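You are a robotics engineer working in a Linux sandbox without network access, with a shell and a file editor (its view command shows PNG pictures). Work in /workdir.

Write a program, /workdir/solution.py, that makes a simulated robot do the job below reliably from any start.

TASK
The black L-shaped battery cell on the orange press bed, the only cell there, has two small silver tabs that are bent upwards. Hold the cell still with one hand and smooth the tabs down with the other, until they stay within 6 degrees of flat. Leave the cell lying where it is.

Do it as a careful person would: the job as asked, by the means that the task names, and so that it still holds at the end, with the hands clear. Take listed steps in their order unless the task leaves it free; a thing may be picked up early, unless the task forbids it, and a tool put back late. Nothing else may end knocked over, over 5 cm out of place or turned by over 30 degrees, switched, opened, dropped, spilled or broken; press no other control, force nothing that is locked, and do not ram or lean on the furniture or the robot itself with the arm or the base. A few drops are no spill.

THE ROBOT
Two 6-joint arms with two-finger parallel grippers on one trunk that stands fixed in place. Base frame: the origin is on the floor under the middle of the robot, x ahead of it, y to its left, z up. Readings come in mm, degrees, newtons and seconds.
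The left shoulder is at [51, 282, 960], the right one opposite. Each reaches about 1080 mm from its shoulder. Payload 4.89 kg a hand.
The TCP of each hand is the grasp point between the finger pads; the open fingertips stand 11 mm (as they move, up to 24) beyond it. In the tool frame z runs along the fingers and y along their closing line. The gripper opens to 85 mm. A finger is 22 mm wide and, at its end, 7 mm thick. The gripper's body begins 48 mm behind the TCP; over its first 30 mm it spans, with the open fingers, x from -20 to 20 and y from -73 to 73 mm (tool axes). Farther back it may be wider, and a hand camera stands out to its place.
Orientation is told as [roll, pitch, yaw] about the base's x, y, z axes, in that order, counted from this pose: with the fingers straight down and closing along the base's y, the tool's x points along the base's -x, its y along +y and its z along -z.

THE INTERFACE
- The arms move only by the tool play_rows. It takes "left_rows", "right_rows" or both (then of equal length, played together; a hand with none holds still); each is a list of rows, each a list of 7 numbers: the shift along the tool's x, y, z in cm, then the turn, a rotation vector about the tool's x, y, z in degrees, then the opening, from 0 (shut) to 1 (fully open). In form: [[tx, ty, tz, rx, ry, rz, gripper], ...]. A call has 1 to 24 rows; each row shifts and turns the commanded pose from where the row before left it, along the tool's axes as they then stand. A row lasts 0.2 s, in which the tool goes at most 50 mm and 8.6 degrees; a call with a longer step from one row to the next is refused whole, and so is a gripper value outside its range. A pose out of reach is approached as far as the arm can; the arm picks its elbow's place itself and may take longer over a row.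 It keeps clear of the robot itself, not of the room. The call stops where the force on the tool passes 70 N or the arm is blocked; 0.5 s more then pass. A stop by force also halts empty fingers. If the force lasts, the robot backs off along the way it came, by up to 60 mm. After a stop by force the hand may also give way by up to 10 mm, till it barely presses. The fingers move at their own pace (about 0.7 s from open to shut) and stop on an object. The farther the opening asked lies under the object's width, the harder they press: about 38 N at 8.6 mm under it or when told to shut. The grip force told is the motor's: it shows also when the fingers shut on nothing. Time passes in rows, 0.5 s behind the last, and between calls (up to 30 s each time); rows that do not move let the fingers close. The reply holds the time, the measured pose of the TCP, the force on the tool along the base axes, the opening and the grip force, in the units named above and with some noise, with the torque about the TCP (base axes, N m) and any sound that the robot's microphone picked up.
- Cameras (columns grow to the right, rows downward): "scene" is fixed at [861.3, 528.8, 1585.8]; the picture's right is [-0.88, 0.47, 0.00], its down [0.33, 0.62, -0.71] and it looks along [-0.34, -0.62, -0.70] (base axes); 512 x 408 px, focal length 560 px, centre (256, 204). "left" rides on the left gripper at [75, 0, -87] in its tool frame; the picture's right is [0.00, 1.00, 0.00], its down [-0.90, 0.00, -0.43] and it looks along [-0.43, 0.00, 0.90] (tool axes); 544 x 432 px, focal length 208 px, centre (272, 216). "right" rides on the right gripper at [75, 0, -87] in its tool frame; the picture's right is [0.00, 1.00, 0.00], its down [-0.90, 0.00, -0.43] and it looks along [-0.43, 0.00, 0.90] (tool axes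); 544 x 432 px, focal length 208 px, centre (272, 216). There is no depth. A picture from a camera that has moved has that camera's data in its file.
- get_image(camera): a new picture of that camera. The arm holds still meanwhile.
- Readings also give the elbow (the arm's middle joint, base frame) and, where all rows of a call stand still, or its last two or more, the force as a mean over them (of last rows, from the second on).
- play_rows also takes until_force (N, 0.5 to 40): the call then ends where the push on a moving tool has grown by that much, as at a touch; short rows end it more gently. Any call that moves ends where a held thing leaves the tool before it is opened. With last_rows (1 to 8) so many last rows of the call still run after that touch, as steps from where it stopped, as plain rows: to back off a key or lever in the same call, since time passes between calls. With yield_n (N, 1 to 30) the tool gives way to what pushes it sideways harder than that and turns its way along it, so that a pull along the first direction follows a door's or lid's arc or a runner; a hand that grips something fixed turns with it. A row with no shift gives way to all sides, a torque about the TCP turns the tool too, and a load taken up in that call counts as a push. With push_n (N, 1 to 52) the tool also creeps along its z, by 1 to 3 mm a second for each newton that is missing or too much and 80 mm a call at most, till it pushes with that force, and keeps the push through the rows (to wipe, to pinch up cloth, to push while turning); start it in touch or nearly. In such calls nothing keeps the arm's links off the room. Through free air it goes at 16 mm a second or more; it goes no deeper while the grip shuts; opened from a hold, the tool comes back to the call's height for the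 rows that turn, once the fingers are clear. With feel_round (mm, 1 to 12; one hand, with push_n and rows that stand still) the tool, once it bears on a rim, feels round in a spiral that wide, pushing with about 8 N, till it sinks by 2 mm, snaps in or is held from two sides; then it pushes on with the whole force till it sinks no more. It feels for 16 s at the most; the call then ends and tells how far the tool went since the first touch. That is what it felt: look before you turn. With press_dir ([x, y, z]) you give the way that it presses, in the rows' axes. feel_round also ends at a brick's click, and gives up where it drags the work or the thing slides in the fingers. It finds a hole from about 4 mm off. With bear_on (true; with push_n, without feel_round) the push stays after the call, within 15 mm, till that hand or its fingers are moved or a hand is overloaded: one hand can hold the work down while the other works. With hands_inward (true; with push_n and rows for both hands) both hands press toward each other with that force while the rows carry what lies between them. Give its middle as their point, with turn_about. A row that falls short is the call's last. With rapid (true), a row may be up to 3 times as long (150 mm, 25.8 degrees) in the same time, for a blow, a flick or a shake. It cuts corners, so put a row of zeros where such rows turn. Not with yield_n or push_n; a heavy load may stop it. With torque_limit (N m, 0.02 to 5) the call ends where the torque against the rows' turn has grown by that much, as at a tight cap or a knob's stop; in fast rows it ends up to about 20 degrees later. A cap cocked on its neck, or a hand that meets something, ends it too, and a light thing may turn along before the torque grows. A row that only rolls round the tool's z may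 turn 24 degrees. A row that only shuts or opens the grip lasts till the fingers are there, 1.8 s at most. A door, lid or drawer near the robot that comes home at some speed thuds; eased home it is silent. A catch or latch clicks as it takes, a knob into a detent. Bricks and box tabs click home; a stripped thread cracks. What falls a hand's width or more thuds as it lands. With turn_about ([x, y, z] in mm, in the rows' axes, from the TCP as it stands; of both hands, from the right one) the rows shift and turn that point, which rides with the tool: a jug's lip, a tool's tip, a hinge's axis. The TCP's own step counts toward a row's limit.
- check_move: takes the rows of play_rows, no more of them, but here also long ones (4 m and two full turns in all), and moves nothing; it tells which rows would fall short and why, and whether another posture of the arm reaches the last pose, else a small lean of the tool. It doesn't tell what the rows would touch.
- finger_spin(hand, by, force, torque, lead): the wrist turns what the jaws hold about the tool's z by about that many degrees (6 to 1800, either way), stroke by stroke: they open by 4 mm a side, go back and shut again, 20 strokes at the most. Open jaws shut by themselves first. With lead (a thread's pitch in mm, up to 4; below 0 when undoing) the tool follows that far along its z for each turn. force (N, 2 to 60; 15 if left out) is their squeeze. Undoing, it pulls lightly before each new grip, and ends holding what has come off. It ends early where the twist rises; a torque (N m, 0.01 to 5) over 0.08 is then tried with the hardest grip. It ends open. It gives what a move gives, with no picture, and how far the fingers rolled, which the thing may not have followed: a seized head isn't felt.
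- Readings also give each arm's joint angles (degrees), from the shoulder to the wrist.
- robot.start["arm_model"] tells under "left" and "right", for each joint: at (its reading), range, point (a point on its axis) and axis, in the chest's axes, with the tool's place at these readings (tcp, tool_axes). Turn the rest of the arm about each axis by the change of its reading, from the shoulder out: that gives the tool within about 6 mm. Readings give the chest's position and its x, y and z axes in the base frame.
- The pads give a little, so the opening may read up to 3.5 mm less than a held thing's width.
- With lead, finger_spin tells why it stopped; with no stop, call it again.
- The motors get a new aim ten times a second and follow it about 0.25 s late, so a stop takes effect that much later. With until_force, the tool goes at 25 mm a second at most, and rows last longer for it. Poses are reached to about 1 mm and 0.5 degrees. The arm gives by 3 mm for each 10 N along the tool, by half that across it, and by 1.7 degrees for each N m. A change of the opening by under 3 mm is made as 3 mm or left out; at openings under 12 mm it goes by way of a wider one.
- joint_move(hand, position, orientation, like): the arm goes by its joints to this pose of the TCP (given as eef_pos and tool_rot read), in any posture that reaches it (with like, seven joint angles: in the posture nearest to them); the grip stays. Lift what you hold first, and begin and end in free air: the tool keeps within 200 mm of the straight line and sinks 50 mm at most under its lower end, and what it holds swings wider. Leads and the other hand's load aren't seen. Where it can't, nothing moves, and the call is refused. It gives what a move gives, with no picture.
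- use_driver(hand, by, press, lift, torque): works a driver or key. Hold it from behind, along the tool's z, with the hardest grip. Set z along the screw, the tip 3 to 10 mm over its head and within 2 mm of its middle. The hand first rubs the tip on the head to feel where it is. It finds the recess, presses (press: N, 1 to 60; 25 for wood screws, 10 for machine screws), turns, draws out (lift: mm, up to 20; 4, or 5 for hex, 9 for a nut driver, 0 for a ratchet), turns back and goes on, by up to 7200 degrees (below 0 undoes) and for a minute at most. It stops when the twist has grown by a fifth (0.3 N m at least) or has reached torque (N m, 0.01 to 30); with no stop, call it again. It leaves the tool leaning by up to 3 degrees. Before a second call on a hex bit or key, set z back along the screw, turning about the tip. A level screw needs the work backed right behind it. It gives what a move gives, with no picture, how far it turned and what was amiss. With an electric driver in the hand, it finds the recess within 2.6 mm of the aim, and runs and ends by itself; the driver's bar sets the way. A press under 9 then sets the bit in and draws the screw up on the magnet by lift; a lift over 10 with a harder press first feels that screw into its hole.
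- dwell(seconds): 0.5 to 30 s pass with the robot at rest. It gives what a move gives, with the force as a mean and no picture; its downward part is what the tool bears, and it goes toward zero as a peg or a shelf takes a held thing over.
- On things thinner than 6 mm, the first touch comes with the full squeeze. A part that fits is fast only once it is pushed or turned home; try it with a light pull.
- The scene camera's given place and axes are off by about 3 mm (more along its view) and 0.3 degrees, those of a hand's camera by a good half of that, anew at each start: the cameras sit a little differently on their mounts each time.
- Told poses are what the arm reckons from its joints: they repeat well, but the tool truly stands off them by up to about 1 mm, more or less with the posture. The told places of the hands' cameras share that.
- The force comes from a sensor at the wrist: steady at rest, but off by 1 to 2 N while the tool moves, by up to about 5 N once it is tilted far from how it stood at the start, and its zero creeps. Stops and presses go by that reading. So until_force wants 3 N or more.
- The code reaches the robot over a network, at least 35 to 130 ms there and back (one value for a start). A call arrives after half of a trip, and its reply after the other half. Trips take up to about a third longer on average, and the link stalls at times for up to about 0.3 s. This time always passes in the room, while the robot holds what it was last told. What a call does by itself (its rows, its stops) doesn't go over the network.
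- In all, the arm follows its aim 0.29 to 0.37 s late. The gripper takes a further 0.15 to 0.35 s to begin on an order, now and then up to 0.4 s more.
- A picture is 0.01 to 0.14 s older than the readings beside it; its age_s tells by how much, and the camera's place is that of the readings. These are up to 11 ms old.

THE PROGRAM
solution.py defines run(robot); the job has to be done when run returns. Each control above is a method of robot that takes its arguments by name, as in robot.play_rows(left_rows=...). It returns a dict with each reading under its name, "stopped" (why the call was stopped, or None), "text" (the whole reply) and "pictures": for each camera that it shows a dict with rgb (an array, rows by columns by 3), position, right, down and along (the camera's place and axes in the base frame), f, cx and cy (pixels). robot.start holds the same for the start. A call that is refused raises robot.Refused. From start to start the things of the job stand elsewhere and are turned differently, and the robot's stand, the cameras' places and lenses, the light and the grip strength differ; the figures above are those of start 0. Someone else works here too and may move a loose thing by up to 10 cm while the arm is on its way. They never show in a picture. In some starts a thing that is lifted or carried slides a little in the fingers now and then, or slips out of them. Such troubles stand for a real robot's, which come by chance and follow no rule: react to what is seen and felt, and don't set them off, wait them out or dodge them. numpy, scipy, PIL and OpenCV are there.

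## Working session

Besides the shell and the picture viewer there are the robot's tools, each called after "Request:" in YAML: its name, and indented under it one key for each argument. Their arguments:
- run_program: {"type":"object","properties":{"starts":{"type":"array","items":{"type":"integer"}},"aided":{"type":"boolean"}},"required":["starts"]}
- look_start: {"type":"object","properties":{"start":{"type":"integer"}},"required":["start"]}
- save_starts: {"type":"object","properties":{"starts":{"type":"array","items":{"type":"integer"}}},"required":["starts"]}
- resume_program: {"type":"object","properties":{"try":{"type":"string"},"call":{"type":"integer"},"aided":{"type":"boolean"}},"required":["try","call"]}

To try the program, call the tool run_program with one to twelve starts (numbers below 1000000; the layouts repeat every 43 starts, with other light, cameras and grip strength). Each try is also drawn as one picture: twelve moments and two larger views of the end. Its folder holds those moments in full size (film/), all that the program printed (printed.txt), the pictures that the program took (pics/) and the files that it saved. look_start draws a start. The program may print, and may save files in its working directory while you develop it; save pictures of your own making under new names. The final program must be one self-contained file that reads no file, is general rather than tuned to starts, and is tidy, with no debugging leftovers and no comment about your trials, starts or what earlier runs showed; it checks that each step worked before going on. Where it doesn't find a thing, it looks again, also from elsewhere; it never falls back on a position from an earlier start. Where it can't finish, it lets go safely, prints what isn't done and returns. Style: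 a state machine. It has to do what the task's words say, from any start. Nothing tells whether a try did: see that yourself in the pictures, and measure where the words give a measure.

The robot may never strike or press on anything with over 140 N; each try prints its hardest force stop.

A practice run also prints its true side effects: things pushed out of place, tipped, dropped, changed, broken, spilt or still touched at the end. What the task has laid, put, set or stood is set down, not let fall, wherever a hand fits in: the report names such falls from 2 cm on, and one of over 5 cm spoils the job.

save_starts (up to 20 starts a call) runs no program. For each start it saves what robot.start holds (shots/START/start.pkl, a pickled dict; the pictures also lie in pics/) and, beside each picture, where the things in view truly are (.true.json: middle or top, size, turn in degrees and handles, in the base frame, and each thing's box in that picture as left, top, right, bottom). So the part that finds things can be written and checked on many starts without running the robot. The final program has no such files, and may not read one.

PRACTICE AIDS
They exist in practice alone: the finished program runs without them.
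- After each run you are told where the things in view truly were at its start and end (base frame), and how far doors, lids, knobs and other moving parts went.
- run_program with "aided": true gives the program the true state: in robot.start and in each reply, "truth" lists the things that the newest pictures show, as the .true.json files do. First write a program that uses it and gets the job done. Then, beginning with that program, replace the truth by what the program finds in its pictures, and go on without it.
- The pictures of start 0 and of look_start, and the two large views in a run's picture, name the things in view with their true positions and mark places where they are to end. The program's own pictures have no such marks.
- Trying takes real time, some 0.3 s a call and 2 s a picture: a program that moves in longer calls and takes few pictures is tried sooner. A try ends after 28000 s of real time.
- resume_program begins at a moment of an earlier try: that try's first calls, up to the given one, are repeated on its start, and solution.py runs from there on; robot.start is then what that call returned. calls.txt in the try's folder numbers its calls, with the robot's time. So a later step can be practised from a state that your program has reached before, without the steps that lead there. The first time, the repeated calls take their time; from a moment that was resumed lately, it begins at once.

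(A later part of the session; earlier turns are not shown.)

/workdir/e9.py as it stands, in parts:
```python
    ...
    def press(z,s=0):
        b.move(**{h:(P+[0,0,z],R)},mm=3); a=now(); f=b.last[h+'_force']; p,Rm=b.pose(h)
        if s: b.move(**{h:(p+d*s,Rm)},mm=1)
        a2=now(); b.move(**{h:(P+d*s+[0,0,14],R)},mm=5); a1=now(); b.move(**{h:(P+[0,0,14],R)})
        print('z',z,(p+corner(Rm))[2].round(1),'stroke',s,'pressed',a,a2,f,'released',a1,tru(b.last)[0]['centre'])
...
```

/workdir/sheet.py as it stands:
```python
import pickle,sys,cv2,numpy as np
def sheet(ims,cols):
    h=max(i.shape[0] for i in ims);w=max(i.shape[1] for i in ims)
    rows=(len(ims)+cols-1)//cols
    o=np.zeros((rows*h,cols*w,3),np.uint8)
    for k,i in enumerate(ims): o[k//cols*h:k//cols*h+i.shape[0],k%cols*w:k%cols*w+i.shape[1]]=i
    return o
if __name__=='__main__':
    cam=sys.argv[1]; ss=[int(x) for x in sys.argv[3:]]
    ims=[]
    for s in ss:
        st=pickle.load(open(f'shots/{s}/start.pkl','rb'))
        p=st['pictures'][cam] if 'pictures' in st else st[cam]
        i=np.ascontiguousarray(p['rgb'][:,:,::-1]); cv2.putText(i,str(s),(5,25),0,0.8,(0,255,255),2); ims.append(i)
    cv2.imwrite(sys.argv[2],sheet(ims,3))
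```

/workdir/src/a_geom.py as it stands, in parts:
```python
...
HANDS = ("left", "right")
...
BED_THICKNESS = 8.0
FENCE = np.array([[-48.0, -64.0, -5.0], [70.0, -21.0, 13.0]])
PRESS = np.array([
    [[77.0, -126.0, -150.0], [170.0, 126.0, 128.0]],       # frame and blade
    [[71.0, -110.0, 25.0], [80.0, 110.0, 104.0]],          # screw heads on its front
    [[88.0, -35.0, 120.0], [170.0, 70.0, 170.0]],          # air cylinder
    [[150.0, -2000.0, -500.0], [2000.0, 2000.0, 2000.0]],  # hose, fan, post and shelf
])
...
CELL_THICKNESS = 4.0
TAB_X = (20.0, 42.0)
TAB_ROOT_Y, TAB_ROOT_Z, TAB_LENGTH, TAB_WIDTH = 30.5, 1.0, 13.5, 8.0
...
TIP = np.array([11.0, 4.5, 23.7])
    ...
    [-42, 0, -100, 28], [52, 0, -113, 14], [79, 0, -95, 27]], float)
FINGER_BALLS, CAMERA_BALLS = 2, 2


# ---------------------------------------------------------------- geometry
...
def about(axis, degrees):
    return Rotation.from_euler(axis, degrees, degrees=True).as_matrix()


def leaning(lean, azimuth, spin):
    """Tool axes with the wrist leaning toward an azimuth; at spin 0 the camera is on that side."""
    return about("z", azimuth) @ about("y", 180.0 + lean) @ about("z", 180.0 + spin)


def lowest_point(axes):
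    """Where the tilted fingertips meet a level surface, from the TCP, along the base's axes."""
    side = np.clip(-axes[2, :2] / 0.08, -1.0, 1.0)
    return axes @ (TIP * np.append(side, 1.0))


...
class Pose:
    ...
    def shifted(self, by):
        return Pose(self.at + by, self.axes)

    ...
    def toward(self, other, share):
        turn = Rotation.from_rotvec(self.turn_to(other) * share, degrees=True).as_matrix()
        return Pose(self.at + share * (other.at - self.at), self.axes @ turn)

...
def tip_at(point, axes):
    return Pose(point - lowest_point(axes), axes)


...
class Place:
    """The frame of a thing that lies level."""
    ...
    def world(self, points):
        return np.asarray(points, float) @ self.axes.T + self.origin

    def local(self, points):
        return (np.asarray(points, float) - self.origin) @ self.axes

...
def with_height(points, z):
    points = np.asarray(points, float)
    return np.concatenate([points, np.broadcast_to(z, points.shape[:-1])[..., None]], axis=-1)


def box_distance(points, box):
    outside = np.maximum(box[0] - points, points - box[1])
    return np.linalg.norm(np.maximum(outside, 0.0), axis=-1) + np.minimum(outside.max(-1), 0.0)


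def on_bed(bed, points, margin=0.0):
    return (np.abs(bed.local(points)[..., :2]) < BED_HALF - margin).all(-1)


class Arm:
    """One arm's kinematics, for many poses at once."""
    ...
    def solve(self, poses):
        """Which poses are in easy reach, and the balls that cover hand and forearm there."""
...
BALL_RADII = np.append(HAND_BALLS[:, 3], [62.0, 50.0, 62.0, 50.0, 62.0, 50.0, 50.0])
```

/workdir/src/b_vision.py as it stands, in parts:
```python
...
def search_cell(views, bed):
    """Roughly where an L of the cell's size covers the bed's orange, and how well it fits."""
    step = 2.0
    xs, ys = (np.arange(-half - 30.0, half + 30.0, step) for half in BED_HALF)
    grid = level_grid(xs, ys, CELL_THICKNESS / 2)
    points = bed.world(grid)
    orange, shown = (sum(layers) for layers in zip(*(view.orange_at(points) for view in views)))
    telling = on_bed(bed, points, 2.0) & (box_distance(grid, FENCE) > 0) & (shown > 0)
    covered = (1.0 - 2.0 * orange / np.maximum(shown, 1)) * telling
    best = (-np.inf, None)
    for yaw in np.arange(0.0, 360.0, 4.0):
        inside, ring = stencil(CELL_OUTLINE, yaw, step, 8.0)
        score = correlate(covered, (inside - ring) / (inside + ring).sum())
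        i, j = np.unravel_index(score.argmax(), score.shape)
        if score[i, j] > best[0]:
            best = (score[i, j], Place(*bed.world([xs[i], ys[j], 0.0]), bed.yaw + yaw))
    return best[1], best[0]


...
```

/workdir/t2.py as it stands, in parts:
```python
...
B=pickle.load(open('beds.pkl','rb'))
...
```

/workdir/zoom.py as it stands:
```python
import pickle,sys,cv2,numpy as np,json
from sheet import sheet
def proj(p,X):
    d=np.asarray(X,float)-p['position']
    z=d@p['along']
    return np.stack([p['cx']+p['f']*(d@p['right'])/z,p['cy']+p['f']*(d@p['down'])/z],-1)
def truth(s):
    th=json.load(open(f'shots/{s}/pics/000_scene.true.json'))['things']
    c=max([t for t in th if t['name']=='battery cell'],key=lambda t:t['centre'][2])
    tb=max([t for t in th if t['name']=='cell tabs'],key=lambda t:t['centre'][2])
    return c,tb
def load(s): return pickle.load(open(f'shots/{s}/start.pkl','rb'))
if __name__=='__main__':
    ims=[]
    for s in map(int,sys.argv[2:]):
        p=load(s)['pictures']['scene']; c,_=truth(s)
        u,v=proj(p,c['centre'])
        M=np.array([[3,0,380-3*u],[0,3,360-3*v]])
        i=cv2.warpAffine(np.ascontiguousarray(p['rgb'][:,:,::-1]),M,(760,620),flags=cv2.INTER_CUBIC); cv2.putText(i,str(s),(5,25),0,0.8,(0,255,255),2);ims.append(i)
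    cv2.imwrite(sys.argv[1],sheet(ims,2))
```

```bash
cd /workdir; cat src/c_plan.py; cat dev.py; cat t2.py; cat lib0.py
```

```text
# ---------------------------------------------------------------- planning

OUTWARD = {"left": 1.0, "right": -1.0}
HOVER = 25.0
HOLD_POINTS = ((31.0, 0.0), (31.0, -18.0), (10.0, -19.0), (10.0, -6.0), (-14.0, -19.0),
               (-14.0, -6.0), (-37.0, -19.0), (-37.0, -6.0))
STROKE_END = TAB_LENGTH


@dataclass(frozen=True)
class Plan:
    """Which hand does what, how each is turned, and where on the cell it touches."""
    holder: str
    hold_axes: np.ndarray
    hold_point: tuple
    smoother: str
    smooth_axes: np.ndarray
    stroke_start: float

    def hold_pose(self, cell, height):
        return tip_at(cell.world([*self.hold_point, CELL_THICKNESS + height]), self.hold_axes)

    def stroke_pose(self, cell, across, along, height):
        return tip_at(cell.world([across, TAB_ROOT_Y + along, height]), self.smooth_axes)

    def hover_poses(self, cell):
        return {self.holder: self.hold_pose(cell, HOVER),
                self.smoother: self.stroke_pose(cell, np.mean(TAB_X), self.stroke_start, HOVER)}


def standoff(bed, poses):
    """The poses drawn up, apart and back from the press."""
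    return {hand: pose.shifted(bed.axes @ [-40.0, 45.0 * OUTWARD[hand], 80.0])
            for hand, pose in poses.items()}


def survey_poses(bed):
    return {hand: tip_at(bed.world([-90.0, 25.0 + 125.0 * side, 150.0]),
                         leaning(25.0, bed.yaw + 180.0 - 35.0 * side, 0.0))
            for hand, side in OUTWARD.items()}


def press_distance(points):
    return np.min([box_distance(points, box) for box in PRESS], 0)


def room_gap(bed, balls):
    """The least gap from each set of balls, those of the fingers aside, to press, fence and bed."""
    local = bed.local(balls)
    distance = np.min([press_distance(local), box_distance(local, FENCE), local[..., 2]], 0)
    return (distance - BALL_RADII)[..., FINGER_BALLS:].min(-1)


def hand_gap(one, other):
    """The least gap between each set of balls in one and each in the other."""
    distance = cdist(one.reshape(-1, 3), other.reshape(-1, 3)).reshape(one.shape[:2] + other.shape[:2])
    return ((distance - BALL_RADII).min(3) - BALL_RADII[:, None]).min(1)


def finger_points(axes):
    """Points on the edges of the shut fingers, from their lowest point, along the base's axes."""
    corners = TIP[:2] * np.array([[-1, -1], [1, -1], [1, 1], [-1, 1]])
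    rim = np.concatenate([np.linspace(a, b, 12) for a, b in zip(corners, np.roll(corners, 1, 0))])
    flanks = [with_height(corners * [1.0, min(1.0 + back / 7.0, 3.0)], TIP[2] - back)
              for back in (1.0, 2.0, 3.5, 5.0, 7.0, 14.0, 24.0, 34.0)]
    return np.concatenate([with_height(rim, TIP[2]), *flanks]) @ axes.T - lowest_point(axes)


def shortfall(gap, wanted):
    return np.maximum(1.0 - gap / wanted, 0.0) ** 2


class Turnings:
    """The ways one hand can be turned near a point, leaning off the press and the other hand."""

    def __init__(self, arm, hand, bed, point):
        axes = np.array([leaning(lean, bed.yaw + 180.0 - swing * OUTWARD[hand], spin)
                         for lean, swing, spin in itertools.product(
                             range(15, 46, 6), range(-15, 106, 15), range(-120, 121, 15))])
        easy, balls = arm.solve([tip_at(point, a) for a in axes])
        self.bed, self.axes, self.balls = bed, axes[easy], balls[easy] - point
        self.fingers = np.array([finger_points(a) for a in self.axes])
        camera_forward = 1.0 + self.axes[:, :, 0] @ bed.axes[:, 0]
        self.awkward = (3.0 * (1.0 + self.axes[:, 2, 2]) + 0.3 * camera_forward
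                        + 10.0 * np.maximum(np.abs(self.axes[:, 2, 1]) - 0.45, 0.0))

    def nearness(self, point):
        """A cost for how near each turning comes to the press with its tip at the point."""
        fingers = self.bed.local(self.fingers + point)
        finger_gap = np.minimum(press_distance(fingers), box_distance(fingers, FENCE)).min(1)
        gap = room_gap(self.bed, self.balls + point)
        cost = 6.0 * shortfall(gap, 20.0) + 6.0 * shortfall(finger_gap, 10.0)
        return np.where((gap > 4.0) & (finger_gap > 2.0), cost, np.inf)


def cheapest(costs, count):
    order = np.argsort(costs)[:count]
    return order[np.isfinite(costs[order])]


def rated_plans(bed, cell, holder, holds, smoother, strokes):
    """The workable plans in which these hands hold and smooth, each with its cost."""
    # A stroke begins as near the root as the fingers can come without resting on the cell.
    fingers = strokes.fingers @ cell.axes
    low, touching = fingers[..., 2] < CELL_THICKNESS - 0.5, fingers[..., 2] < 0.3
    start = np.maximum(2.0 - np.where(low, fingers[..., 1], np.inf).min(1), 4.0)
    width = (np.where(touching, fingers[..., 0], -np.inf).max(1)
             - np.where(touching, fingers[..., 0], np.inf).min(1))
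    way = cell.world([[x, TAB_ROOT_Y + along, height] for x in TAB_X
                      for along, height in ((5.0, 0.0), (STROKE_END, 0.0), (7.0, HOVER))])
    stroke_cost = (strokes.awkward + 0.25 * start + 1.5 * shortfall(width, 8.0)
                   + np.max([strokes.nearness(point) for point in way], 0))
    stroke_cost[start > TAB_LENGTH - 4.0] = np.inf
    chosen = cheapest(stroke_cost, 80)
    stroke_balls = strokes.balls[chosen, None] + way[:, None]
    rated = []
    for hold_point in HOLD_POINTS:
        point = cell.world([*hold_point, CELL_THICKNESS])
        # Held in line with the tabs, the cell resists the stroke's drag best.
        hold_cost = holds.awkward + holds.nearness(point) + abs(hold_point[0] - np.mean(TAB_X)) / 30.0
        fitting = cheapest(hold_cost, 200)
        if not on_bed(bed, point, 8.0) or not len(fitting):
            continue
        for k, balls in zip(chosen, stroke_balls):
            gap = hand_gap(holds.balls[fitting] + point, balls).min(1)
            total = np.where(gap > 10.0, hold_cost[fitting] + 10.0 * shortfall(gap, 35.0), np.inf)
            rated += [(total[j] + stroke_cost[k], Plan(holder, holds.axes[fitting[j]], hold_point,
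                                                       smoother, strokes.axes[k], start[k]))
                      for j in cheapest(total, 1)]
    return rated


def way_is_clear(arms, bed, stations):
    """Whether both hands can go straight from station to station."""
    balls = []
    for hand in HANDS:
        poses = [a[hand].toward(b[hand], share) for a, b in zip(stations, stations[1:])
                 for share in np.linspace(0.0, 1.0, 9)]
        easy, way = arms[hand].solve(poses)
        fingers = bed.local([finger_points(pose.axes) + pose.tip for pose in poses])
        if not easy.all() or room_gap(bed, way).min() < 3.0 or press_distance(fingers).min() < 2.0:
            return False
        balls.append(way)
    return np.diag(hand_gap(*balls)).min() > 8.0


def choose_plan(arms, bed, cell):
    """The best plan whose way in is clear, or None."""
    turnings = {hand: Turnings(arms[hand], hand, bed, cell.origin) for hand in HANDS}
    rated = [option for holder, smoother in itertools.permutations(HANDS)
             for option in rated_plans(bed, cell, holder, turnings[holder], smoother, turnings[smoother])]
    for _, plan in sorted(rated, key=lambda option: option[0])[:60]:
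        hover = plan.hover_poses(cell)
        if way_is_clear(arms, bed, [survey_poses(bed), standoff(bed, hover), hover]):
            return plan
    return None

import pickle,json,time,sys,os
exec(''.join(open('/workdir/src/'+f).read() for f in sorted(os.listdir('/workdir/src')) if f.endswith('.py')))
from zoom import load,truth
from sheet import sheet
def poses_of(r): return {h:Pose(np.array(r[h+'_eef_pos']),about('xyz',r[h+'_tool_rot'])@np.diag([-1.,1,-1])) for h in HANDS}
from dev import *
BEDS={}
import subprocess
def bed_of(s):
    st=load(s); V=[View(p,c,poses_of(st)) for c,p in st['pictures'].items()]
    if s%43==29: return Place(925,-200,875,0)
    b,_=search_bed(V); b,_=fit_bed(V,b)
    return Place(round((b.x-25)/50)*50+25,round(b.y/50)*50,875,0)
if not os.path.exists('beds.pkl'): pickle.dump({s:(lambda b:(b.x,b.y))(bed_of(s)) for s in range(43)},open('beds.pkl','wb'))
B=pickle.load(open('beds.pkl','rb'))
def desc(R): 
    return f"{np.degrees(np.arccos(-R[2,2])):.0f}/{np.degrees(np.arctan2(-R[1,2],-R[0,2])):.0f}/cam{np.degrees(np.arctan2(R[1,0],R[0,0])):.0f}"
def one(s,cell,bed,show=True):
    st=load(s); arms={h:Arm(st,h) for h in HANDS}; t=time.time()
    p=choose_plan(arms,bed,cell)
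    if p is None:
        print(s,'NO PLAN',bed.local(cell.origin).round(),cell.yaw); return
    sp=[p.stroke_pose(cell,x,a,0) for x in TAB_X for a in (p.stroke_start,STROKE_END)]
    _,hb=arms[p.holder].solve([p.hold_pose(cell,0)]); _,sb=arms[p.smoother].solve(sp)
    f=bed.local([finger_points(q.axes)+q.tip for q in sp]); fp=finger_points(p.smooth_axes)@cell.axes
    if show: print(s,bed.local(cell.origin)[:2].round(),round(cell.yaw),p.holder[0],desc(p.hold_axes),p.hold_point,desc(p.smooth_axes),'st %.1f w %.0f'%(p.stroke_start,np.ptp(fp[fp[:,2]<.3,0])),'gap %.0f room %.0f %.0f f %.0f %.0f'%(hand_gap(hb,sb).min(),room_gap(bed,hb).min(),room_gap(bed,sb).min(),press_distance(f).min(),box_distance(f,FENCE).min()),'%.1fs'%(time.time()-t))
if __name__=='__main__':
  for s in range(43):
    c,_=truth(s); one(s,Place(*c['centre'][:2],875,c['yaw']),Place(*B[s],875,0))
import numpy as np, cv2, pickle, os
from scipy.spatial.transform import Rotation as Rot
R0=np.diag([-1.,1,-1])
def rpy2R(r): return Rot.from_euler('xyz',r,degrees=True).as_matrix()@R0
def R2rpy(R): return Rot.from_matrix(R@R0).as_euler('xyz',degrees=True)
def unit(v): v=np.asarray(v,float); return v/np.linalg.norm(v)
def frame(z,xh):
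    z=unit(z); x=unit(np.asarray(xh,float)-z*(z@xh)); return np.stack([x,np.cross(z,x),z],1)
class Bot:
    def __init__(s,robot):
        s.r=robot; s.last=robot.start; s.g={'left':1.,'right':1.}; s.log=[]
        for h in s.g: s.g[h]=1. if s.last[h+'_finger_gap']>40 else 0.
    def pose(s,h): return np.array(s.last[h+'_eef_pos'],float),rpy2R(s.last[h+'_tool_rot'])
    def rows(s,p0,Ra,p1,Rb,n,g):
        rv=Rot.from_matrix(Ra.T@Rb).as_rotvec()/n; dR=Rot.from_rotvec(rv).as_matrix(); out=[];R=Ra
        for k in range(n):
            out.append([*(R.T@(p1-p0)/n/10),*np.degrees(rv),g]); R=R@dR
        return [[float(x) for x in r] for r in out]
    def move(s,mm=40,deg=7.5,hold=0,**kw):
        T={h:kw.pop(h) for h in ('left','right') if h in kw}
        n=1
        for h,(p,R) in T.items():
            p0,Ra=s.pose(h); n=max(n,int(np.ceil(np.linalg.norm(p-p0)/mm)),int(np.ceil(np.degrees(Rot.from_matrix(Ra.T@R).magnitude())/deg)))
        rows={h+'_rows':s.rows(*s.pose(h),np.asarray(p,float),R,n,s.g[h])+[[0,0,0,0,0,0,s.g[h]]]*hold for h,(p,R) in T.items()}
        n+=hold
        for k in range(0,n,24):
            s.last=s.r.play_rows(**{a:b[k:k+24] for a,b in rows.items()},**kw)
            if s.last['stopped']: (None if 'until_force' in kw else print('STOPPED',s.last['stopped'])); break
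        return s.last
    def pic(s,c,tag=''):
        r=s.r.get_image(camera=c); r['last']=s.last; s.log.append((tag,c,r)); return r['pictures'][c]
    def save(s): pickle.dump(s.log,open('log.pkl','wb'))
    def show(s,tag,h):
        l=s.last; print(tag,h,'t',l['time'],l[h+'_eef_pos'],l[h+'_tool_rot'],'F',l[h+'_force'],'M',l[h+'_moment'],l['stopped'])
def tru(r):
    th=r['truth']
    if isinstance(th,dict): th=th['things']
    c=max([t for t in th if t['name']=='battery cell'],key=lambda t:t['centre'][2])
    tb=max([t for t in th if t['name']=='cell tabs'],key=lambda t:t['centre'][2])
    return c,tb
def campose(cp,look,xh):
    # tool pose that puts the camera at cp looking at look; tool x toward xh
    a=unit(np.asarray(look,float)-cp); Rc=frame(a,xh)
    th=np.arcsin(0.43); R=Rc@Rot.from_euler('y',th).as_matrix()
    return cp-R@np.array([75,0,-87.]),R
def lean(a,az,xh=(-1,0,0)):
    # hand's back end leans by a degrees toward azimuth az
    a,az=np.radians([a,az]); return frame(-np.array([np.sin(a)*np.cos(az),np.sin(a)*np.sin(az),np.cos(a)]),np.array(xh,float))
def corner(R):
    cs=np.array([[sx*11,sy*4.5,23.7] for sx in(-1,1) for sy in(-1,1)])@R.T
    return cs[cs[:,2]<cs[:,2].min()+0.5].mean(0)
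```

View /workdir/start0/pics/000_scene.png

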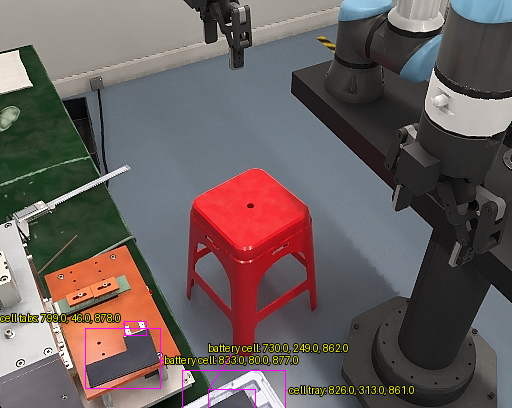

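```bash
cd /workdir; cat e9.py; cat zoom.py; cat t3.py; ls runs; nproc; cat shots/0/pics/*scene*.true.json | head -60
```

```text
def run(robot):
    b=Bot(robot)
    b.g={'left':0.,'right':0.}
    c,tb=tru(robot.start); C=np.array(c['centre']); C[2]=875; Rc=Rot.from_euler('z',c['yaw'],degrees=True).as_matrix()
    d=Rc[:,1]; az=np.degrees(np.arctan2(d[1],d[0])); h='right'; o='left'
    R=lean(30,az,d) if az<-80 or az>170 else lean(30,az if az>80 else 135,d)
    if 80<az<170: h,o=o,h
    x=42
    if abs(c['yaw']+144)<2: R=lean(25,170,(-1,0.2,0)); R=lean(22,-150,(-0.87,-0.5,0)); x=20; R=lean(25,-54,(0.588,-.809,0))
    P=C+Rc@[x,39,0]-corner(R)
    b.move(**{o:(np.array([450,400 if o=='left' else -400,1100.]),lean(0,0)),h:(P+[-60,0,130],R)})
    b.move(**{h:(P+[0,0,14],R)}); b.pic(h)
    def now(): return tru(b.last)[1]['now']
    def press(z,s=0):
        b.move(**{h:(P+[0,0,z],R)},mm=3); a=now(); f=b.last[h+'_force']; p,Rm=b.pose(h)
        if s: b.move(**{h:(p+d*s,Rm)},mm=1)
        a2=now(); b.move(**{h:(P+d*s+[0,0,14],R)},mm=5); a1=now(); b.move(**{h:(P+[0,0,14],R)})
        print('z',z,(p+corner(Rm))[2].round(1),'stroke',s,'pressed',a,a2,f,'released',a1,tru(b.last)[0]['centre'])
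    for z,s in ((3,0),(2,0),(-1,0),(-1,0),(-1,4),(-1,4),(-3,4)): press(z,s)
import pickle,sys,cv2,numpy as np,json
from sheet import sheet
def proj(p,X):
    d=np.asarray(X,float)-p['position']
    z=d@p['along']
    return np.stack([p['cx']+p['f']*(d@p['right'])/z,p['cy']+p['f']*(d@p['down'])/z],-1)
def truth(s):
    th=json.load(open(f'shots/{s}/pics/000_scene.true.json'))['things']
    c=max([t for t in th if t['name']=='battery cell'],key=lambda t:t['centre'][2])
    tb=max([t for t in th if t['name']=='cell tabs'],key=lambda t:t['centre'][2])
    return c,tb
def load(s): return pickle.load(open(f'shots/{s}/start.pkl','rb'))
if __name__=='__main__':
    ims=[]
    for s in map(int,sys.argv[2:]):
        p=load(s)['pictures']['scene']; c,_=truth(s)
        u,v=proj(p,c['centre'])
        M=np.array([[3,0,380-3*u],[0,3,360-3*v]])
        i=cv2.warpAffine(np.ascontiguousarray(p['rgb'][:,:,::-1]),M,(760,620),flags=cv2.INTER_CUBIC); cv2.putText(i,str(s),(5,25),0,0.8,(0,255,255),2);ims.append(i)
    cv2.imwrite(sys.argv[1],sheet(ims,2))
from t2 import *
for s in map(int,sys.argv[1:]):
    c,_=truth(s); cell=Place(*c['centre'][:2],875,c['yaw']); bed=Place(*B[s],875,0)
    st=load(s); arms={h:Arm(st,h) for h in HANDS}
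    T={h:Turnings(arms[h],h,bed,cell.origin) for h in HANDS}
    print(s,'tabs',bed.local(cell.world([[x,TAB_ROOT_Y+a,0] for x in TAB_X for a in (0,13.5)]))[:,:2].round().tolist(),[len(T[h].axes) for h in HANDS])
    for ho,sm in itertools.permutations(HANDS):
        S=T[sm]
        fingers=S.fingers@cell.axes; low=fingers[...,2]<3.5; start=np.maximum(2.0 - np.where(low, fingers[..., 1], np.inf).min(1), 4.0)
        way = cell.world([[x, TAB_ROOT_Y + along, height] for x in TAB_X for along, height in ((5.0, 0.0), (STROKE_END, 0.0), (7.0, HOVER))])
        n=np.array([np.isfinite(S.nearness(p)) for p in way])
        r=sorted(rated_plans(bed,cell,ho,T[ho],sm,S),key=lambda o:o[0])
        print('  sm',sm,'start ok',(start<9.5).sum(),'near ok',n.sum(1),n.all(0).sum(),(n.all(0)&(start<9.5)).sum(),'plans',len(r))
        for cost,p in r[:1]:
            hv=p.hover_poses(cell)
            print('     %.1f'%cost,desc(p.hold_axes),p.hold_point,desc(p.smooth_axes),way_is_clear(arms,bed,[survey_poses(bed),standoff(bed,hv)]),way_is_clear(arms,bed,[standoff(bed,hv),hv]))
004_start0
005_start0
006_start0
007_start0
008_start0
009_start0
010_start36
011_start36
012_start0
013_start13
013_start32
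013_start36
2
{"time_s": 0.0, "things": [{"name": "battery cell", "centre": [833.0, 80.0, 877.0], "size": [98.0, 61.0, 4.0], "yaw": 175.0, "tilt": 0, "foot_top_z": [875.0, 879.0], "box": [85, 328, 160, 388]}, {"name": "cell tabs", "centre": [799.0, 46.0, 878.0], "moves": "turns", "axis": [-1.0, 0.09, 0.0], "pivot": [830.0, 49.0, 876.0], "now": 18.0, "shut_open": [0.0, 20.0], "box": [124, 321, 146, 335]}, {"name": "battery cell", "centre": [730.0, 249.0, 862.0], "size": [98.0, 61.0, 4.0], "yaw": -89.0, "tilt": 0, "foot_top_z": [860.0, 864.0], "box": [208, 389, 255, 408]}, {"name": "battery cell", "centre": [727.0, 372.0, 862.0], "size": [98.0, 61.0, 4.0], "yaw": -89.0, "tilt": 0, "foot_top_z": [860.0, 864.0]}, {"name": "cell tabs", "centre": [768.0, 219.0, 863.0], "moves": "turns", "axis": [0.03, -1.0, 0.0], "pivot": [760.0, 249.0, 861.0], "now": 12.7, "shut_open": [0.0, 20.0]}, {"name": "cell tabs", "centre": [764.0, 343.0, 863.0], "moves": "turns", "axis": [0.03, -1.0, 0.0], "pivot": [757.0, 373.0, 861.0], "now": 17.4, "shut_open": [0.0, 20.0]}, {"name": "green press button", "centre": [768.0, -60.0, 836.0], "handles": [[764.0, -60.0, 836.0]], "moves": "slides", "axis": [1.0, 0.0, 0.0], "now": -0.0, "shut_open": [0.0, 3.0]}, {"name": "cell tray", "centre": [826.0, 313.0, 861.0], "size": [264.0, 330.0, 12.0], "yaw": -89.0, "tilt": 0, "foot_top_z": [855.0, 867.0], "box": [182, 370, 285, 408]}, {"name": "battery cell", "centre": [826.0, 375.0, 862.0], "size": [98.0, 61.0, 4.0], "yaw": -88.0, "tilt": 0, "foot_top_z": [860.0, 864.0]}, {"name": "cell tray", "centre": [826.0, 313.0, 852.0], "size": [264.0, 330.0, 12.0], "yaw": -89.0, "tilt": 0, "foot_top_z": [845.0, 858.0]}, {"name": "cell tray", "centre": [826.0, 313.0, 842.0], "size": [264.0, 330.0, 12.0], "yaw": -89.0, "tilt":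 0, "foot_top_z": [836.0, 848.0]}]}
```

```bash
cd /workdir; time python t3.py 4 5 9 28 38 41 7 36; python - <<'E'
from t2 import *
for s in range(43):
    c,_=truth(s); cell=Place(*c['centre'][:2],875,c['yaw']); bed=Place(*B[s],875,0)
    print(s,B[s],bed.local(cell.origin)[:2].round(),c['yaw'],'tips',bed.local(cell.world([[x,TAB_ROOT_Y+13.5,0] for x in TAB_X]))[:,:2].round().tolist())
E
```

```text
4 tabs [[7.0, 46.0], [14.0, 58.0], [26.0, 35.0], [33.0, 46.0]] [884, 880]
  sm right start ok 674 near ok [609 575 655 378 348 470] 335 255 plans 0
  sm left start ok 466 near ok [657 625 673 416 375 475] 371 229 plans 0
5 tabs [[45.0, 54.0], [57.0, 59.0], [53.0, 33.0], [66.0, 39.0]] [883, 860]
  sm right start ok 638 near ok [173  65 120  46   6  17] 6 0 plans 0
  sm left start ok 548 near ok [197  69 129  52   6  18] 6 0 plans 0
9 tabs [[24.0, 46.0], [37.0, 51.0], [31.0, 25.0], [44.0, 30.0]] [888, 876]
  sm right start ok 650 near ok [384 300 452 305 221 353] 219 158 plans 0
  sm left start ok 565 near ok [418 331 461 340 246 357] 246 172 plans 0
28 tabs [[36.0, 94.0], [43.0, 105.0], [55.0, 83.0], [62.0, 94.0]] [876, 865]
  sm right start ok 664 near ok [302 260 358  68  22  26] 20 10 plans 0
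  sm left start ok 458 near ok [414 374 481  71  22  26] 20 8 plans 0
38 tabs [[27.0, 67.0], [36.0, 77.0], [44.0, 52.0], [53.0, 63.0]] [876, 888]
  sm right start ok 680 near ok [375 334 441 208 157 229] 153 114 plans 0
  sm left start ok 475 near ok [430 393 495 233 171 246] 171 119 plans 0
41 tabs [[13.0, 72.0], [24.0, 81.0], [27.0, 55.0], [37.0, 63.0]] [876, 866]
  sm right start ok 662 near ok [555 476 586 367 309 438] 305 218 plans 0
  sm left start ok 500 near ok [624 552 647 405 346 461] 344 224 plans 0
7 tabs [[-10.0, 4.0], [-4.0, -8.0], [-29.0, -6.0], [-23.0, -18.0]] [876, 888]
  sm right start ok 457 near ok [536 237 786 171   0 858] 0 0 plans 0
  sm left start ok 668 near ok [478 184 782 120   0 853] 0 0 plans 0
36 tabs [[-18.0, -5.0], [-10.0, -16.0], [-36.0, -18.0], [-28.0, -29.0]] [884, 887]
  sm right start ok 467 near ok [198  13 823   0   0 870] 0 0 plans 0
  sm left start ok 676 near ok [150   8 822   0   0 870] 0 0 plans 0
0 (825, 0) [ 8. 80.] 175.0 tips [[-16.0, 38.0], [-38.0, 40.0]]
1 (825, 0) [37. 55.] 94.0 tips [[-8.0, 72.0], [-10.0, 94.0]]
2 (775, -100) [-18.  30.] 94.0 tips [[-63.0, 47.0], [-65.0, 69.0]]
3 (775, -50) [-20.  44.] 83.0 tips [[-61.0, 69.0], [-59.0, 91.0]]
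4 (775, 0) [-26.  31.] -32.0 tips [[14.0, 58.0], [33.0, 46.0]]
5 (575, -50) [ 9. 61.] -68.0 tips [[57.0, 59.0], [66.0, 39.0]]
6 (775, -100) [13. 71.] 58.0 tips [[-14.0, 111.0], [-2.0, 130.0]]
7 (775, 0) [-5. 40.] -154.0 tips [[-4.0, -8.0], [-23.0, -18.0]]
8 (775, -50) [-29.  41.] -73.0 tips [[19.0, 35.0], [25.0, 14.0]]
9 (775, -100) [-11.  56.] -72.0 tips [[37.0, 51.0], [44.0, 30.0]]
10 (775, 0) [-12.  72.] 81.0 tips [[-52.0, 99.0], [-49.0, 120.0]]
11 (775, -50) [16. 80.] -172.0 tips [[2.0, 34.0], [-19.0, 31.0]]
12 (775, -50) [-21.  51.] 54.0 tips [[-45.0, 93.0], [-32.0, 111.0]]
13 (775, -50) [-9. 35.] 139.0 tips [[-53.0, 15.0], [-70.0, 29.0]]
14 (825, -50) [12. 59.] 112.0 tips [[-36.0, 61.0], [-45.0, 81.0]]
15 (725, -100) [-17.  47.] 90.0 tips [[-61.0, 67.0], [-61.0, 89.0]]
16 (775, 0) [22. 48.] 145.0 tips [[-20.0, 23.0], [-38.0, 36.0]]
17 (775, -50) [-4. 47.] -85.0 tips [[42.0, 31.0], [43.0, 9.0]]
18 (775, -100) [-4. 42.] 7.0 tips [[10.0, 88.0], [32.0, 91.0]]
19 (825, -100) [17. 90.] 178.0 tips [[-5.0, 47.0], [-27.0, 47.0]]
20 (425, -100) [-25.  75.] 152.0 tips [[-63.0, 46.0], [-83.0, 56.0]]
21 (775, -50) [-19.  45.] 31.0 tips [[-25.0, 93.0], [-6.0, 104.0]]
22 (775, -50) [10. 60.] 162.0 tips [[-23.0, 24.0], [-44.0, 31.0]]
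23 (775, -100) [-31.  49.] -175.0 tips [[-47.0, 3.0], [-69.0, 2.0]]
24 (725, 0) [-20.  51.] -22.0 tips [[15.0, 84.0], [35.0, 76.0]]
25 (775, 0) [22. 50.] -168.0 tips [[12.0, 3.0], [-10.0, -2.0]]
26 (775, 0) [-18.  48.] -139.0 tips [[-4.0, 2.0], [-21.0, -13.0]]
27 (775, 0) [-13.  62.] -126.0 tips [[11.0, 20.0], [-2.0, 2.0]]
28 (725, 0) [ 3. 78.] -31.0 tips [[43.0, 105.0], [62.0, 94.0]]
29 (925, -200) [-23.  59.] 150.0 tips [[-62.0, 31.0], [-81.0, 42.0]]
30 (775, 0) [-21.  54.] 110.0 tips [[-69.0, 58.0], [-77.0, 78.0]]
31 (725, -100) [-19.  17.] -3.0 tips [[3.0, 60.0], [25.0, 59.0]]
32 (475, -50) [-32.  69.] 88.0 tips [[-75.0, 91.0], [-75.0, 113.0]]
33 (775, -50) [-30.  65.] 68.0 tips [[-63.0, 100.0], [-55.0, 120.0]]
34 (775, -50) [20. 48.] 49.0 tips [[-0.0, 92.0], [14.0, 109.0]]
35 (725, -50) [ 7. 71.] 171.0 tips [[-20.0, 31.0], [-41.0, 34.0]]
36 (775, 0) [-20.  31.] -144.0 tips [[-10.0, -16.0], [-28.0, -29.0]]
37 (775, -100) [-3. 86.] 168.0 tips [[-32.0, 47.0], [-53.0, 52.0]]
38 (825, 0) [-8. 57.] -41.0 tips [[36.0, 77.0], [53.0, 63.0]]
39 (825, 0) [ 0. 53.] 56.0 tips [[-25.0, 94.0], [-13.0, 112.0]]
40 (825, -50) [ 3. 28.] 108.0 tips [[-45.0, 33.0], [-52.0, 54.0]]
41 (825, 0) [-23.  70.] -53.0 tips [[24.0, 81.0], [37.0, 63.0]]
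42 (775, 0) [-6. 47.] -157.0 tips [[-7.0, -1.0], [-27.0, -10.0]]
real	0m52.386s
user	0m43.186s
sys	0m9.148s
```

```bash
cd /workdir; python - <<'E'
import re
g=open('src/a_geom.py').read()
g=g.replace('''FENCE = np.array([[-48.0, -64.0, -5.0], [70.0, -21.0, 13.0]])
''','''FENCE = np.array([
    [[-25.0, -27.0, -5.0], [70.0, -21.5, 7.0]],            # bar
    [[-46.0, -58.0, -5.0], [70.0, -25.5, 3.0]],            # plate
    [[-31.0, -58.0, -5.0], [51.0, -31.0, 13.0]],           # clamps and screws
])
''')
g=g.replace('''def box_distance(points, box):
    outside = np.maximum(box[0] - points, points - box[1])
    return np.linalg.norm(np.maximum(outside, 0.0), axis=-1) + np.minimum(outside.max(-1), 0.0)
''','''def box_distance(points, boxes):
    """From each point to the nearest of the boxes; below zero inside one."""
    outside = np.array([np.maximum(low - points, points - high) for low, high in boxes])
    return (np.linalg.norm(np.maximum(outside, 0.0), axis=-1) + np.minimum(outside.max(-1), 0.0)).min(0)
''')
g=g.replace("FINGER_BALLS, CAMERA_BALLS = 2, 2\n","FINGER_BALLS, CAMERA_BALLS = 2, 2\nCAMERA = np.array([75.0, 0.0, -87.0])\n")
open('src/a_geom.py','w').write(g)
v=open('src/b_vision.py').read()
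v=v.replace("(box_distance(grid, FENCE) > 0)","(box_distance(grid, FENCE) > 2.0)")
open('src/b_vision.py','w').write(v)
E
cat > src/c_plan.py <<'E'
# ---------------------------------------------------------------- planning

OUTWARD = {"left": 1.0, "right": -1.0}
HOVER, LIFT = 25.0, 10.0
HOLD_POINTS = ((31.0, 0.0), (31.0, -18.0), (10.0, -19.0), (10.0, -6.0), (-14.0, -19.0),
               (-14.0, -6.0), (-37.0, -19.0), (-37.0, -6.0))
# How far along a tab a stroke may go, with what each choice costs; 0 leaves that tab out.
STROKE_ENDS = {TAB_LENGTH - 1.0: 0.0, TAB_LENGTH - 3.5: 1.5, 0.0: 7.0}
PARTINGS = np.array([about("z", azimuth) @ about("y", tilt)[:, 0]
                     for azimuth in range(0, 360, 12) for tilt in (-36, -24, -12, 0, 12, 24, 36)])


@dataclass(frozen=True)
class Plan:
    """Which hand does what, how each is turned, and where on the cell it touches."""
    holder: str
    hold_axes: np.ndarray
    hold_point: tuple
    smoother: str
    smooth_axes: np.ndarray
    strokes: tuple  # for each: the tab's x, and from where to where along the tab

    def hold_pose(self, cell, height):
        return tip_at(cell.world([*self.hold_point, CELL_THICKNESS + height]), self.hold_axes)

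    def stroke_pose(self, cell, across, along, height):
        return tip_at(cell.world([across, TAB_ROOT_Y + along, height]), self.smooth_axes)

    def hover_poses(self, cell):
        across, start, _ = self.strokes[0]
        return {self.holder: self.hold_pose(cell, HOVER),
                self.smoother: self.stroke_pose(cell, across, start, HOVER)}


def standoff(bed, poses):
    """The poses drawn up, apart and back from the press."""
    return {hand: pose.shifted(bed.axes @ [-40.0, 45.0 * OUTWARD[hand], 80.0])
            for hand, pose in poses.items()}


def survey_poses(bed):
    return {hand: tip_at(bed.world([-90.0, 25.0 + 125.0 * side, 150.0]),
                         leaning(25.0, bed.yaw + 180.0 - 35.0 * side, 0.0))
            for hand, side in OUTWARD.items()}


def room_gap(bed, balls):
    """The least gap from each set of balls, those of the fingers aside, to press, fence and bed."""
    local = bed.local(balls)
    distance = np.minimum(box_distance(local, [*PRESS, *FENCE]), local[..., 2])
    return (distance - BALL_RADII)[..., FINGER_BALLS:].min(-1)


def hand_gap(one, other):
    """The least gap between matching sets of balls."""
    distance = np.linalg.norm(one[..., None, :] - other[..., None, :, :], axis=-1)
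    return (distance - BALL_RADII - BALL_RADII[:, None]).min((-1, -2))


def finger_points(axes):
    """Points on the edges of the shut fingers, from their lowest point, along the base's axes."""
    corners = TIP[:2] * np.array([[-1, -1], [1, -1], [1, 1], [-1, 1]])
    rim = np.concatenate([np.linspace(a, b, 12) for a, b in zip(corners, np.roll(corners, 1, 0))])
    flanks = [with_height(corners * [1.0, min(1.0 + back / 7.0, 3.0)], TIP[2] - back)
              for back in (1.0, 2.0, 3.5, 5.0, 7.0, 14.0, 24.0, 34.0)]
    return np.concatenate([with_height(rim, TIP[2]), *flanks]) @ axes.T - lowest_point(axes)


def shortfall(gap, wanted):
    return np.maximum(1.0 - gap / wanted, 0.0) ** 2


def cheapest(costs, count):
    order = np.argsort(costs)[:count]
    return order[np.isfinite(costs[order])]


class Turnings:
    """The ways one hand can be turned near a point, leaning off the press and the other hand."""

    def __init__(self, arm, hand, bed, point):
        axes = np.array([leaning(lean, bed.yaw + 180.0 - swing * OUTWARD[hand], spin)
                         for lean, swing, spin in itertools.product(
                             range(15, 52, 6), range(-15, 106, 15), range(-135, 136, 15))])
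        easy, balls = arm.solve([tip_at(point, a) for a in axes])
        self.hand, self.bed, self.axes, self.balls = hand, bed, axes[easy], balls[easy] - point
        self.fingers = np.array([finger_points(a) for a in self.axes])
        self.extent = (self.balls @ PARTINGS.T + BALL_RADII[:, None]).max(1).astype(np.float32)
        self.back_extent = (BALL_RADII[:, None] - self.balls @ PARTINGS.T).max(1).astype(np.float32)
        camera_forward = 1.0 + self.axes[:, :, 0] @ bed.axes[:, 0]
        self.awkward = (3.0 * (1.0 + self.axes[:, 2, 2]) + 0.3 * camera_forward
                        + 10.0 * np.maximum(np.abs(self.axes[:, 2, 1]) - 0.45, 0.0))

    def nearness(self, point):
        """A cost for how near each turning comes to press and fence with its tip at the point."""
        finger_gap = box_distance(self.bed.local(self.fingers + point), [*PRESS, *FENCE]).min(1)
        gap = room_gap(self.bed, self.balls + point)
        cost = 6.0 * shortfall(gap, 20.0) + 6.0 * shortfall(finger_gap, 10.0)
        return np.where((gap > 4.0) & (finger_gap > 2.5), cost, np.inf)


def rate_strokes(cell, turnings):
    """For each turning of the smoothing hand: its cost, and its strokes."""
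    # A stroke begins as near the root as the fingers can come without resting on the cell.
    fingers = turnings.fingers @ cell.axes
    low, touching = fingers[..., 2] < CELL_THICKNESS - 0.5, fingers[..., 2] < 0.3
    starts = np.maximum(2.0 - np.where(low, fingers[..., 1], np.inf).min(1), 4.0)
    width = (np.where(touching, fingers[..., 0], -np.inf).max(1)
             - np.where(touching, fingers[..., 0], np.inf).min(1))
    cost, ends = turnings.awkward + 0.25 * starts + 1.5 * shortfall(width, 8.0), []
    for x in TAB_X:
        def nearness(along, heights):
            return np.max([turnings.nearness(cell.world([x, TAB_ROOT_Y + along, h])) for h in heights], 0)

        way_in = nearness(6.0, (0.0, LIFT))
        options = [np.where(starts < end - 3.0, np.maximum(way_in, nearness(end, (0.0, LIFT))), np.inf) / 2
                   + price if end else np.full(len(starts), price) for end, price in STROKE_ENDS.items()]
        cost = cost + np.min(options, 0)
        ends.append(np.array(list(STROKE_ENDS))[np.argmin(options, 0)])
    # The tab farther from the press comes first, since the hand hovers over it.
    order = np.argsort(turnings.bed.local(cell.world([[x, TAB_ROOT_Y, 0.0] for x in TAB_X]))[:, 0])
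    strokes = [tuple((TAB_X[k], start, pair[k]) for k in order if pair[k])
               for start, pair in zip(starts, zip(*ends))]
    return np.where(np.any(ends, 0), cost, np.inf), strokes


def rated_plans(bed, cell, holds, smooths):
    """The workable plans with these turnings of the two hands, each with its cost."""
    stroke_cost, strokes = rate_strokes(cell, smooths)
    able = cheapest(stroke_cost, 400)
    way = cell.world([[x, TAB_ROOT_Y + along, height] for x in TAB_X
                      for along, height in ((4.0, 0.0), (TAB_LENGTH, 0.0), (5.0, HOVER))])
    rated = []
    for hold_point in HOLD_POINTS:
        point = cell.world([*hold_point, CELL_THICKNESS])
        # Held in line with the tabs, the cell resists the stroke's drag best.
        hold_cost = holds.awkward + holds.nearness(point) + abs(hold_point[0] - np.mean(TAB_X)) / 30.0
        fitting = cheapest(hold_cost, 700)
        if not (on_bed(bed, point, 8.0) and len(fitting) and len(able)):
            continue
        # Pairs of turnings are sifted by the widest slab that fits between the hands.
        space = ((way - point) @ PARTINGS.T).min(0).astype(np.float32) - holds.extent[fitting]
        slab = np.array([(space - smooths.back_extent[k]).max(1) for k in able])
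        cost = stroke_cost[able, None] + hold_cost[fitting]
        sifted = cheapest((cost + 10.0 * shortfall(slab, 25.0)).ravel(), 150)
        for i, j in zip(*np.unravel_index(sifted, cost.shape)):
            gap = hand_gap(holds.balls[fitting[j]] + point, smooths.balls[able[i]] + way[:, None]).min()
            if gap > 10.0:
                rated.append((cost[i, j] + 10.0 * shortfall(gap, 35.0),
                              Plan(holds.hand, holds.axes[fitting[j]], hold_point,
                                   smooths.hand, smooths.axes[able[i]], strokes[able[i]])))
    return rated


def way_is_clear(arms, bed, stations):
    """Whether both hands can go straight from station to station."""
    balls = []
    for hand in HANDS:
        poses = [a[hand].toward(b[hand], share) for a, b in zip(stations, stations[1:])
                 for share in np.linspace(0.0, 1.0, 9)]
        easy, way = arms[hand].solve(poses)
        fingers = bed.local([finger_points(pose.axes) + pose.tip for pose in poses])
        if not easy.all() or room_gap(bed, way).min() < 3.0 or box_distance(fingers, PRESS).min() < 2.0:
            return False
        balls.append(way)
    return hand_gap(*balls).min() > 8.0


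def choose_plan(arms, bed, cell):
    """The best plan whose way in is clear, or None."""
    turnings = [Turnings(arms[hand], hand, bed, cell.origin) for hand in HANDS]
    rated = [option for pair in itertools.permutations(turnings) for option in rated_plans(bed, cell, *pair)]
    for _, plan in sorted(rated, key=lambda option: option[0])[:150]:
        hover = plan.hover_poses(cell)
        if way_is_clear(arms, bed, [survey_poses(bed), standoff(bed, hover), hover]):
            return plan
    return None

E
cat > t2.py <<'E'
from dev import *
B=pickle.load(open('/workdir/beds.pkl','rb'))
def desc(R): 
    return f"{np.degrees(np.arccos(-R[2,2])):.0f}/{np.degrees(np.arctan2(-R[1,2],-R[0,2])):.0f}/cam{np.degrees(np.arctan2(R[1,0],R[0,0])):.0f}"
def one(s,cell,bed,show=True):
    st=load(s); arms={h:Arm(st,h) for h in HANDS}; t=time.time()
    p=choose_plan(arms,bed,cell)
    if p is None:
        print(s,'NO PLAN',bed.local(cell.origin).round(),cell.yaw,flush=True); return
    sp=[p.stroke_pose(cell,x,a,0) for x,a0,a1 in p.strokes for a in (a0,a1)]
    _,hb=arms[p.holder].solve([p.hold_pose(cell,0)]); _,sb=arms[p.smoother].solve(sp)
    f=bed.local([finger_points(q.axes)+q.tip for q in sp]); fp=finger_points(p.smooth_axes)@cell.axes
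    if show: print(s,bed.local(cell.origin)[:2].round(),round(cell.yaw),p.holder[0],desc(p.hold_axes),p.hold_point,desc(p.smooth_axes),np.round(p.strokes,1).tolist(),'w %.0f'%(np.ptp(fp[fp[:,2]<.3,0])),'gap %.0f room %.0f %.0f f %.0f %.0f'%(hand_gap(hb,sb).min(),room_gap(bed,hb).min(),room_gap(bed,sb).min(),box_distance(f,PRESS).min(),box_distance(f,FENCE).min()),'%.1fs'%(time.time()-t),flush=True)
if __name__=='__main__':
  for s in (map(int,sys.argv[1:]) if len(sys.argv)>1 else range(43)):
    c,_=truth(s); one(s,Place(*c['centre'][:2],875,c['yaw']),Place(*B[s],875,0))
E
OMP_NUM_THREADS=1 python t2.py 4 5 9 28 38 41 7 36 0 8 17 26
```

```text
4 [-26.  31.] -32 r 39/-90/cam-109 (31.0, -18.0) 33/150/cam47 [[20.0, 4.0, 12.5], [42.0, 4.0, 12.5]] w 0 gap 28 room 13 13 f 20 53 4.6s
5 NO PLAN [ 9. 61.  0.] -68.0
9 [-11.  56.] -72 l 45/120/cam159 (-37.0, -19.0) 39/-135/cam-172 [[20.0, 4.7, 12.5], [42.0, 4.7, 12.5]] w 1 gap 29 room 21 15 f 14 30 4.6s
28 [ 3. 78.] -31 r 45/-135/cam-174 (31.0, -18.0) 45/120/cam99 [[20.0, 4.2, 12.5]] w 1 gap 26 room 19 10 f 14 103 4.4s
38 [-8. 57.] -41 r 39/-120/cam-120 (31.0, -18.0) 51/135/cam-167 [[20.0, 6.2, 12.5], [42.0, 6.2, 10.0]] w 1 gap 23 room 22 11 f 8 71 4.5s
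41 [-23.  70.] -53 r 45/-150/cam-111 (31.0, -18.0) 45/120/cam175 [[20.0, 7.0, 12.5], [42.0, 7.0, 12.5]] w 0 gap 26 room 21 12 f 19 72 4.7s
7 [-5. 40.] -154 l 39/120/cam172 (-14.0, -19.0) 27/-105/cam-88 [[42.0, 6.9, 10.0], [20.0, 6.9, 12.5]] w 2 gap 33 room 22 9 f 60 3 4.6s
36 [-20.  31.] -144 l 39/135/cam-173 (-14.0, -19.0) 27/-90/cam-90 [[20.0, 9.0, 12.5]] w 7 gap 36 room 22 9 f 68 3 4.1s
0 [ 8. 80.] 175 l 27/120/cam-163 (31.0, -18.0) 39/-105/cam-105 [[42.0, 5.8, 12.5], [20.0, 5.8, 12.5]] w 9 gap 28 room 23 18 f 71 41 4.8s
8 [-29.  41.] -73 l 45/135/cam174 (-37.0, -19.0) 27/-135/cam-168 [[20.0, 4.0, 12.5], [42.0, 4.0, 12.5]] w 1 gap 33 room 21 17 f 29 20 5.1s
17 [-4. 47.] -85 l 45/105/cam144 (-37.0, -19.0) 33/-150/cam175 [[20.0, 4.5, 12.5], [42.0, 4.5, 12.5]] w 1 gap 30 room 21 13 f 14 17 4.8s
26 [-18.  48.] -139 l 33/75/cam-155 (-14.0, -19.0) 27/-105/cam-88 [[42.0, 6.2, 12.5], [20.0, 6.2, 12.5]] w 2 gap 32 room 24 10 f 60 6 5.1s
```

```bash
cd /workdir; cat > t3.py <<'E'
from t2 import *
for s in map(int,sys.argv[1:]):
    c,_=truth(s); cell=Place(*c['centre'][:2],875,c['yaw']); bed=Place(*B[s],875,0)
    st=load(s); arms={h:Arm(st,h) for h in HANDS}
    T={h:Turnings(arms[h],h,bed,cell.origin) for h in HANDS}
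    for ho,sm in itertools.permutations(HANDS):
        S=T[sm]; sc,strokes=rate_strokes(cell,S)
        r=sorted(rated_plans(bed,cell,T[ho],S),key=lambda o:o[0])
        print('  sm',sm,'able',np.isfinite(sc).sum(),'plans',len(r))
        for k in cheapest(sc,100)[::8]: print('      s %.1f'%sc[k],desc(S.axes[k]),np.round(strokes[k],1).tolist())
        for cost,p in r[:3]:
            hv=p.hover_poses(cell)
            print('     %.1f'%cost,desc(p.hold_axes),p.hold_point,desc(p.smooth_axes),way_is_clear(arms,bed,[survey_poses(bed),standoff(bed,hv)]),way_is_clear(arms,bed,[standoff(bed,hv),hv]))
E
python t3.py 5
```

```text
  sm right able 8 plans 0
      s 14.3 51/-165/cam73 [[20.0, 9.0, 12.5]]
  sm left able 12 plans 0
      s 13.9 51/150/cam92 [[20.0, 9.1, 12.5]]
      s 15.2 45/150/cam82 [[20.0, 8.5, 12.5]]
```

```bash
cd /workdir; python - <<'E'
g=open('src/c_plan.py').read()
g=g.replace("corners * [1.0, min(1.0 + back / 7.0, 3.0)]","corners * [1.0, min(1.0 + back / 9.0, 1.8)]")
open('src/c_plan.py','w').write(g)
E
python t3.py 5; ls runs/013_start36 runs/012_start0; ls v | head -50
```

```text
  sm right able 44 plans 279
      s 11.8 45/-165/cam94 [[20.0, 9.2, 12.5], [42.0, 9.2, 12.5]]
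      s 14.7 45/165/cam-83 [[20.0, 8.7, 12.5]]
      s 15.3 45/-150/cam109 [[20.0, 9.4, 12.5]]
      s 15.7 39/180/cam-102 [[20.0, 8.2, 12.5]]
      s 15.8 39/165/cam-67 [[20.0, 6.7, 10.0]]
      s 16.1 51/180/cam110 [[20.0, 9.5, 12.5]]
     19.4 39/75/cam94 (-37.0, -19.0) 45/-135/cam-56 True True
     19.4 39/90/cam109 (-37.0, -19.0) 45/-135/cam-56 True True
     19.5 39/105/cam124 (-37.0, -19.0) 45/-135/cam-56 True True
  sm left able 43 plans 0
      s 11.6 51/150/cam-100 [[20.0, 7.9, 12.5], [42.0, 7.9, 12.5]]
      s 14.6 51/165/cam-73 [[20.0, 9.1, 12.5]]
      s 15.1 45/180/cam-101 [[20.0, 8.5, 12.5]]
      s 15.6 51/180/cam-110 [[20.0, 8.2, 12.5]]
      s 15.8 51/180/cam70 [[20.0, 8.2, 12.5]]
      s 16.1 51/180/cam110 [[20.0, 9.5, 12.5]]
runs/012_start0:
calls.txt
film
film.png
pics
printed.txt
solution.py

runs/013_start36:
calls.txt
film
film.png
pics
printed.txt
solution.py
a.png
b.png
```

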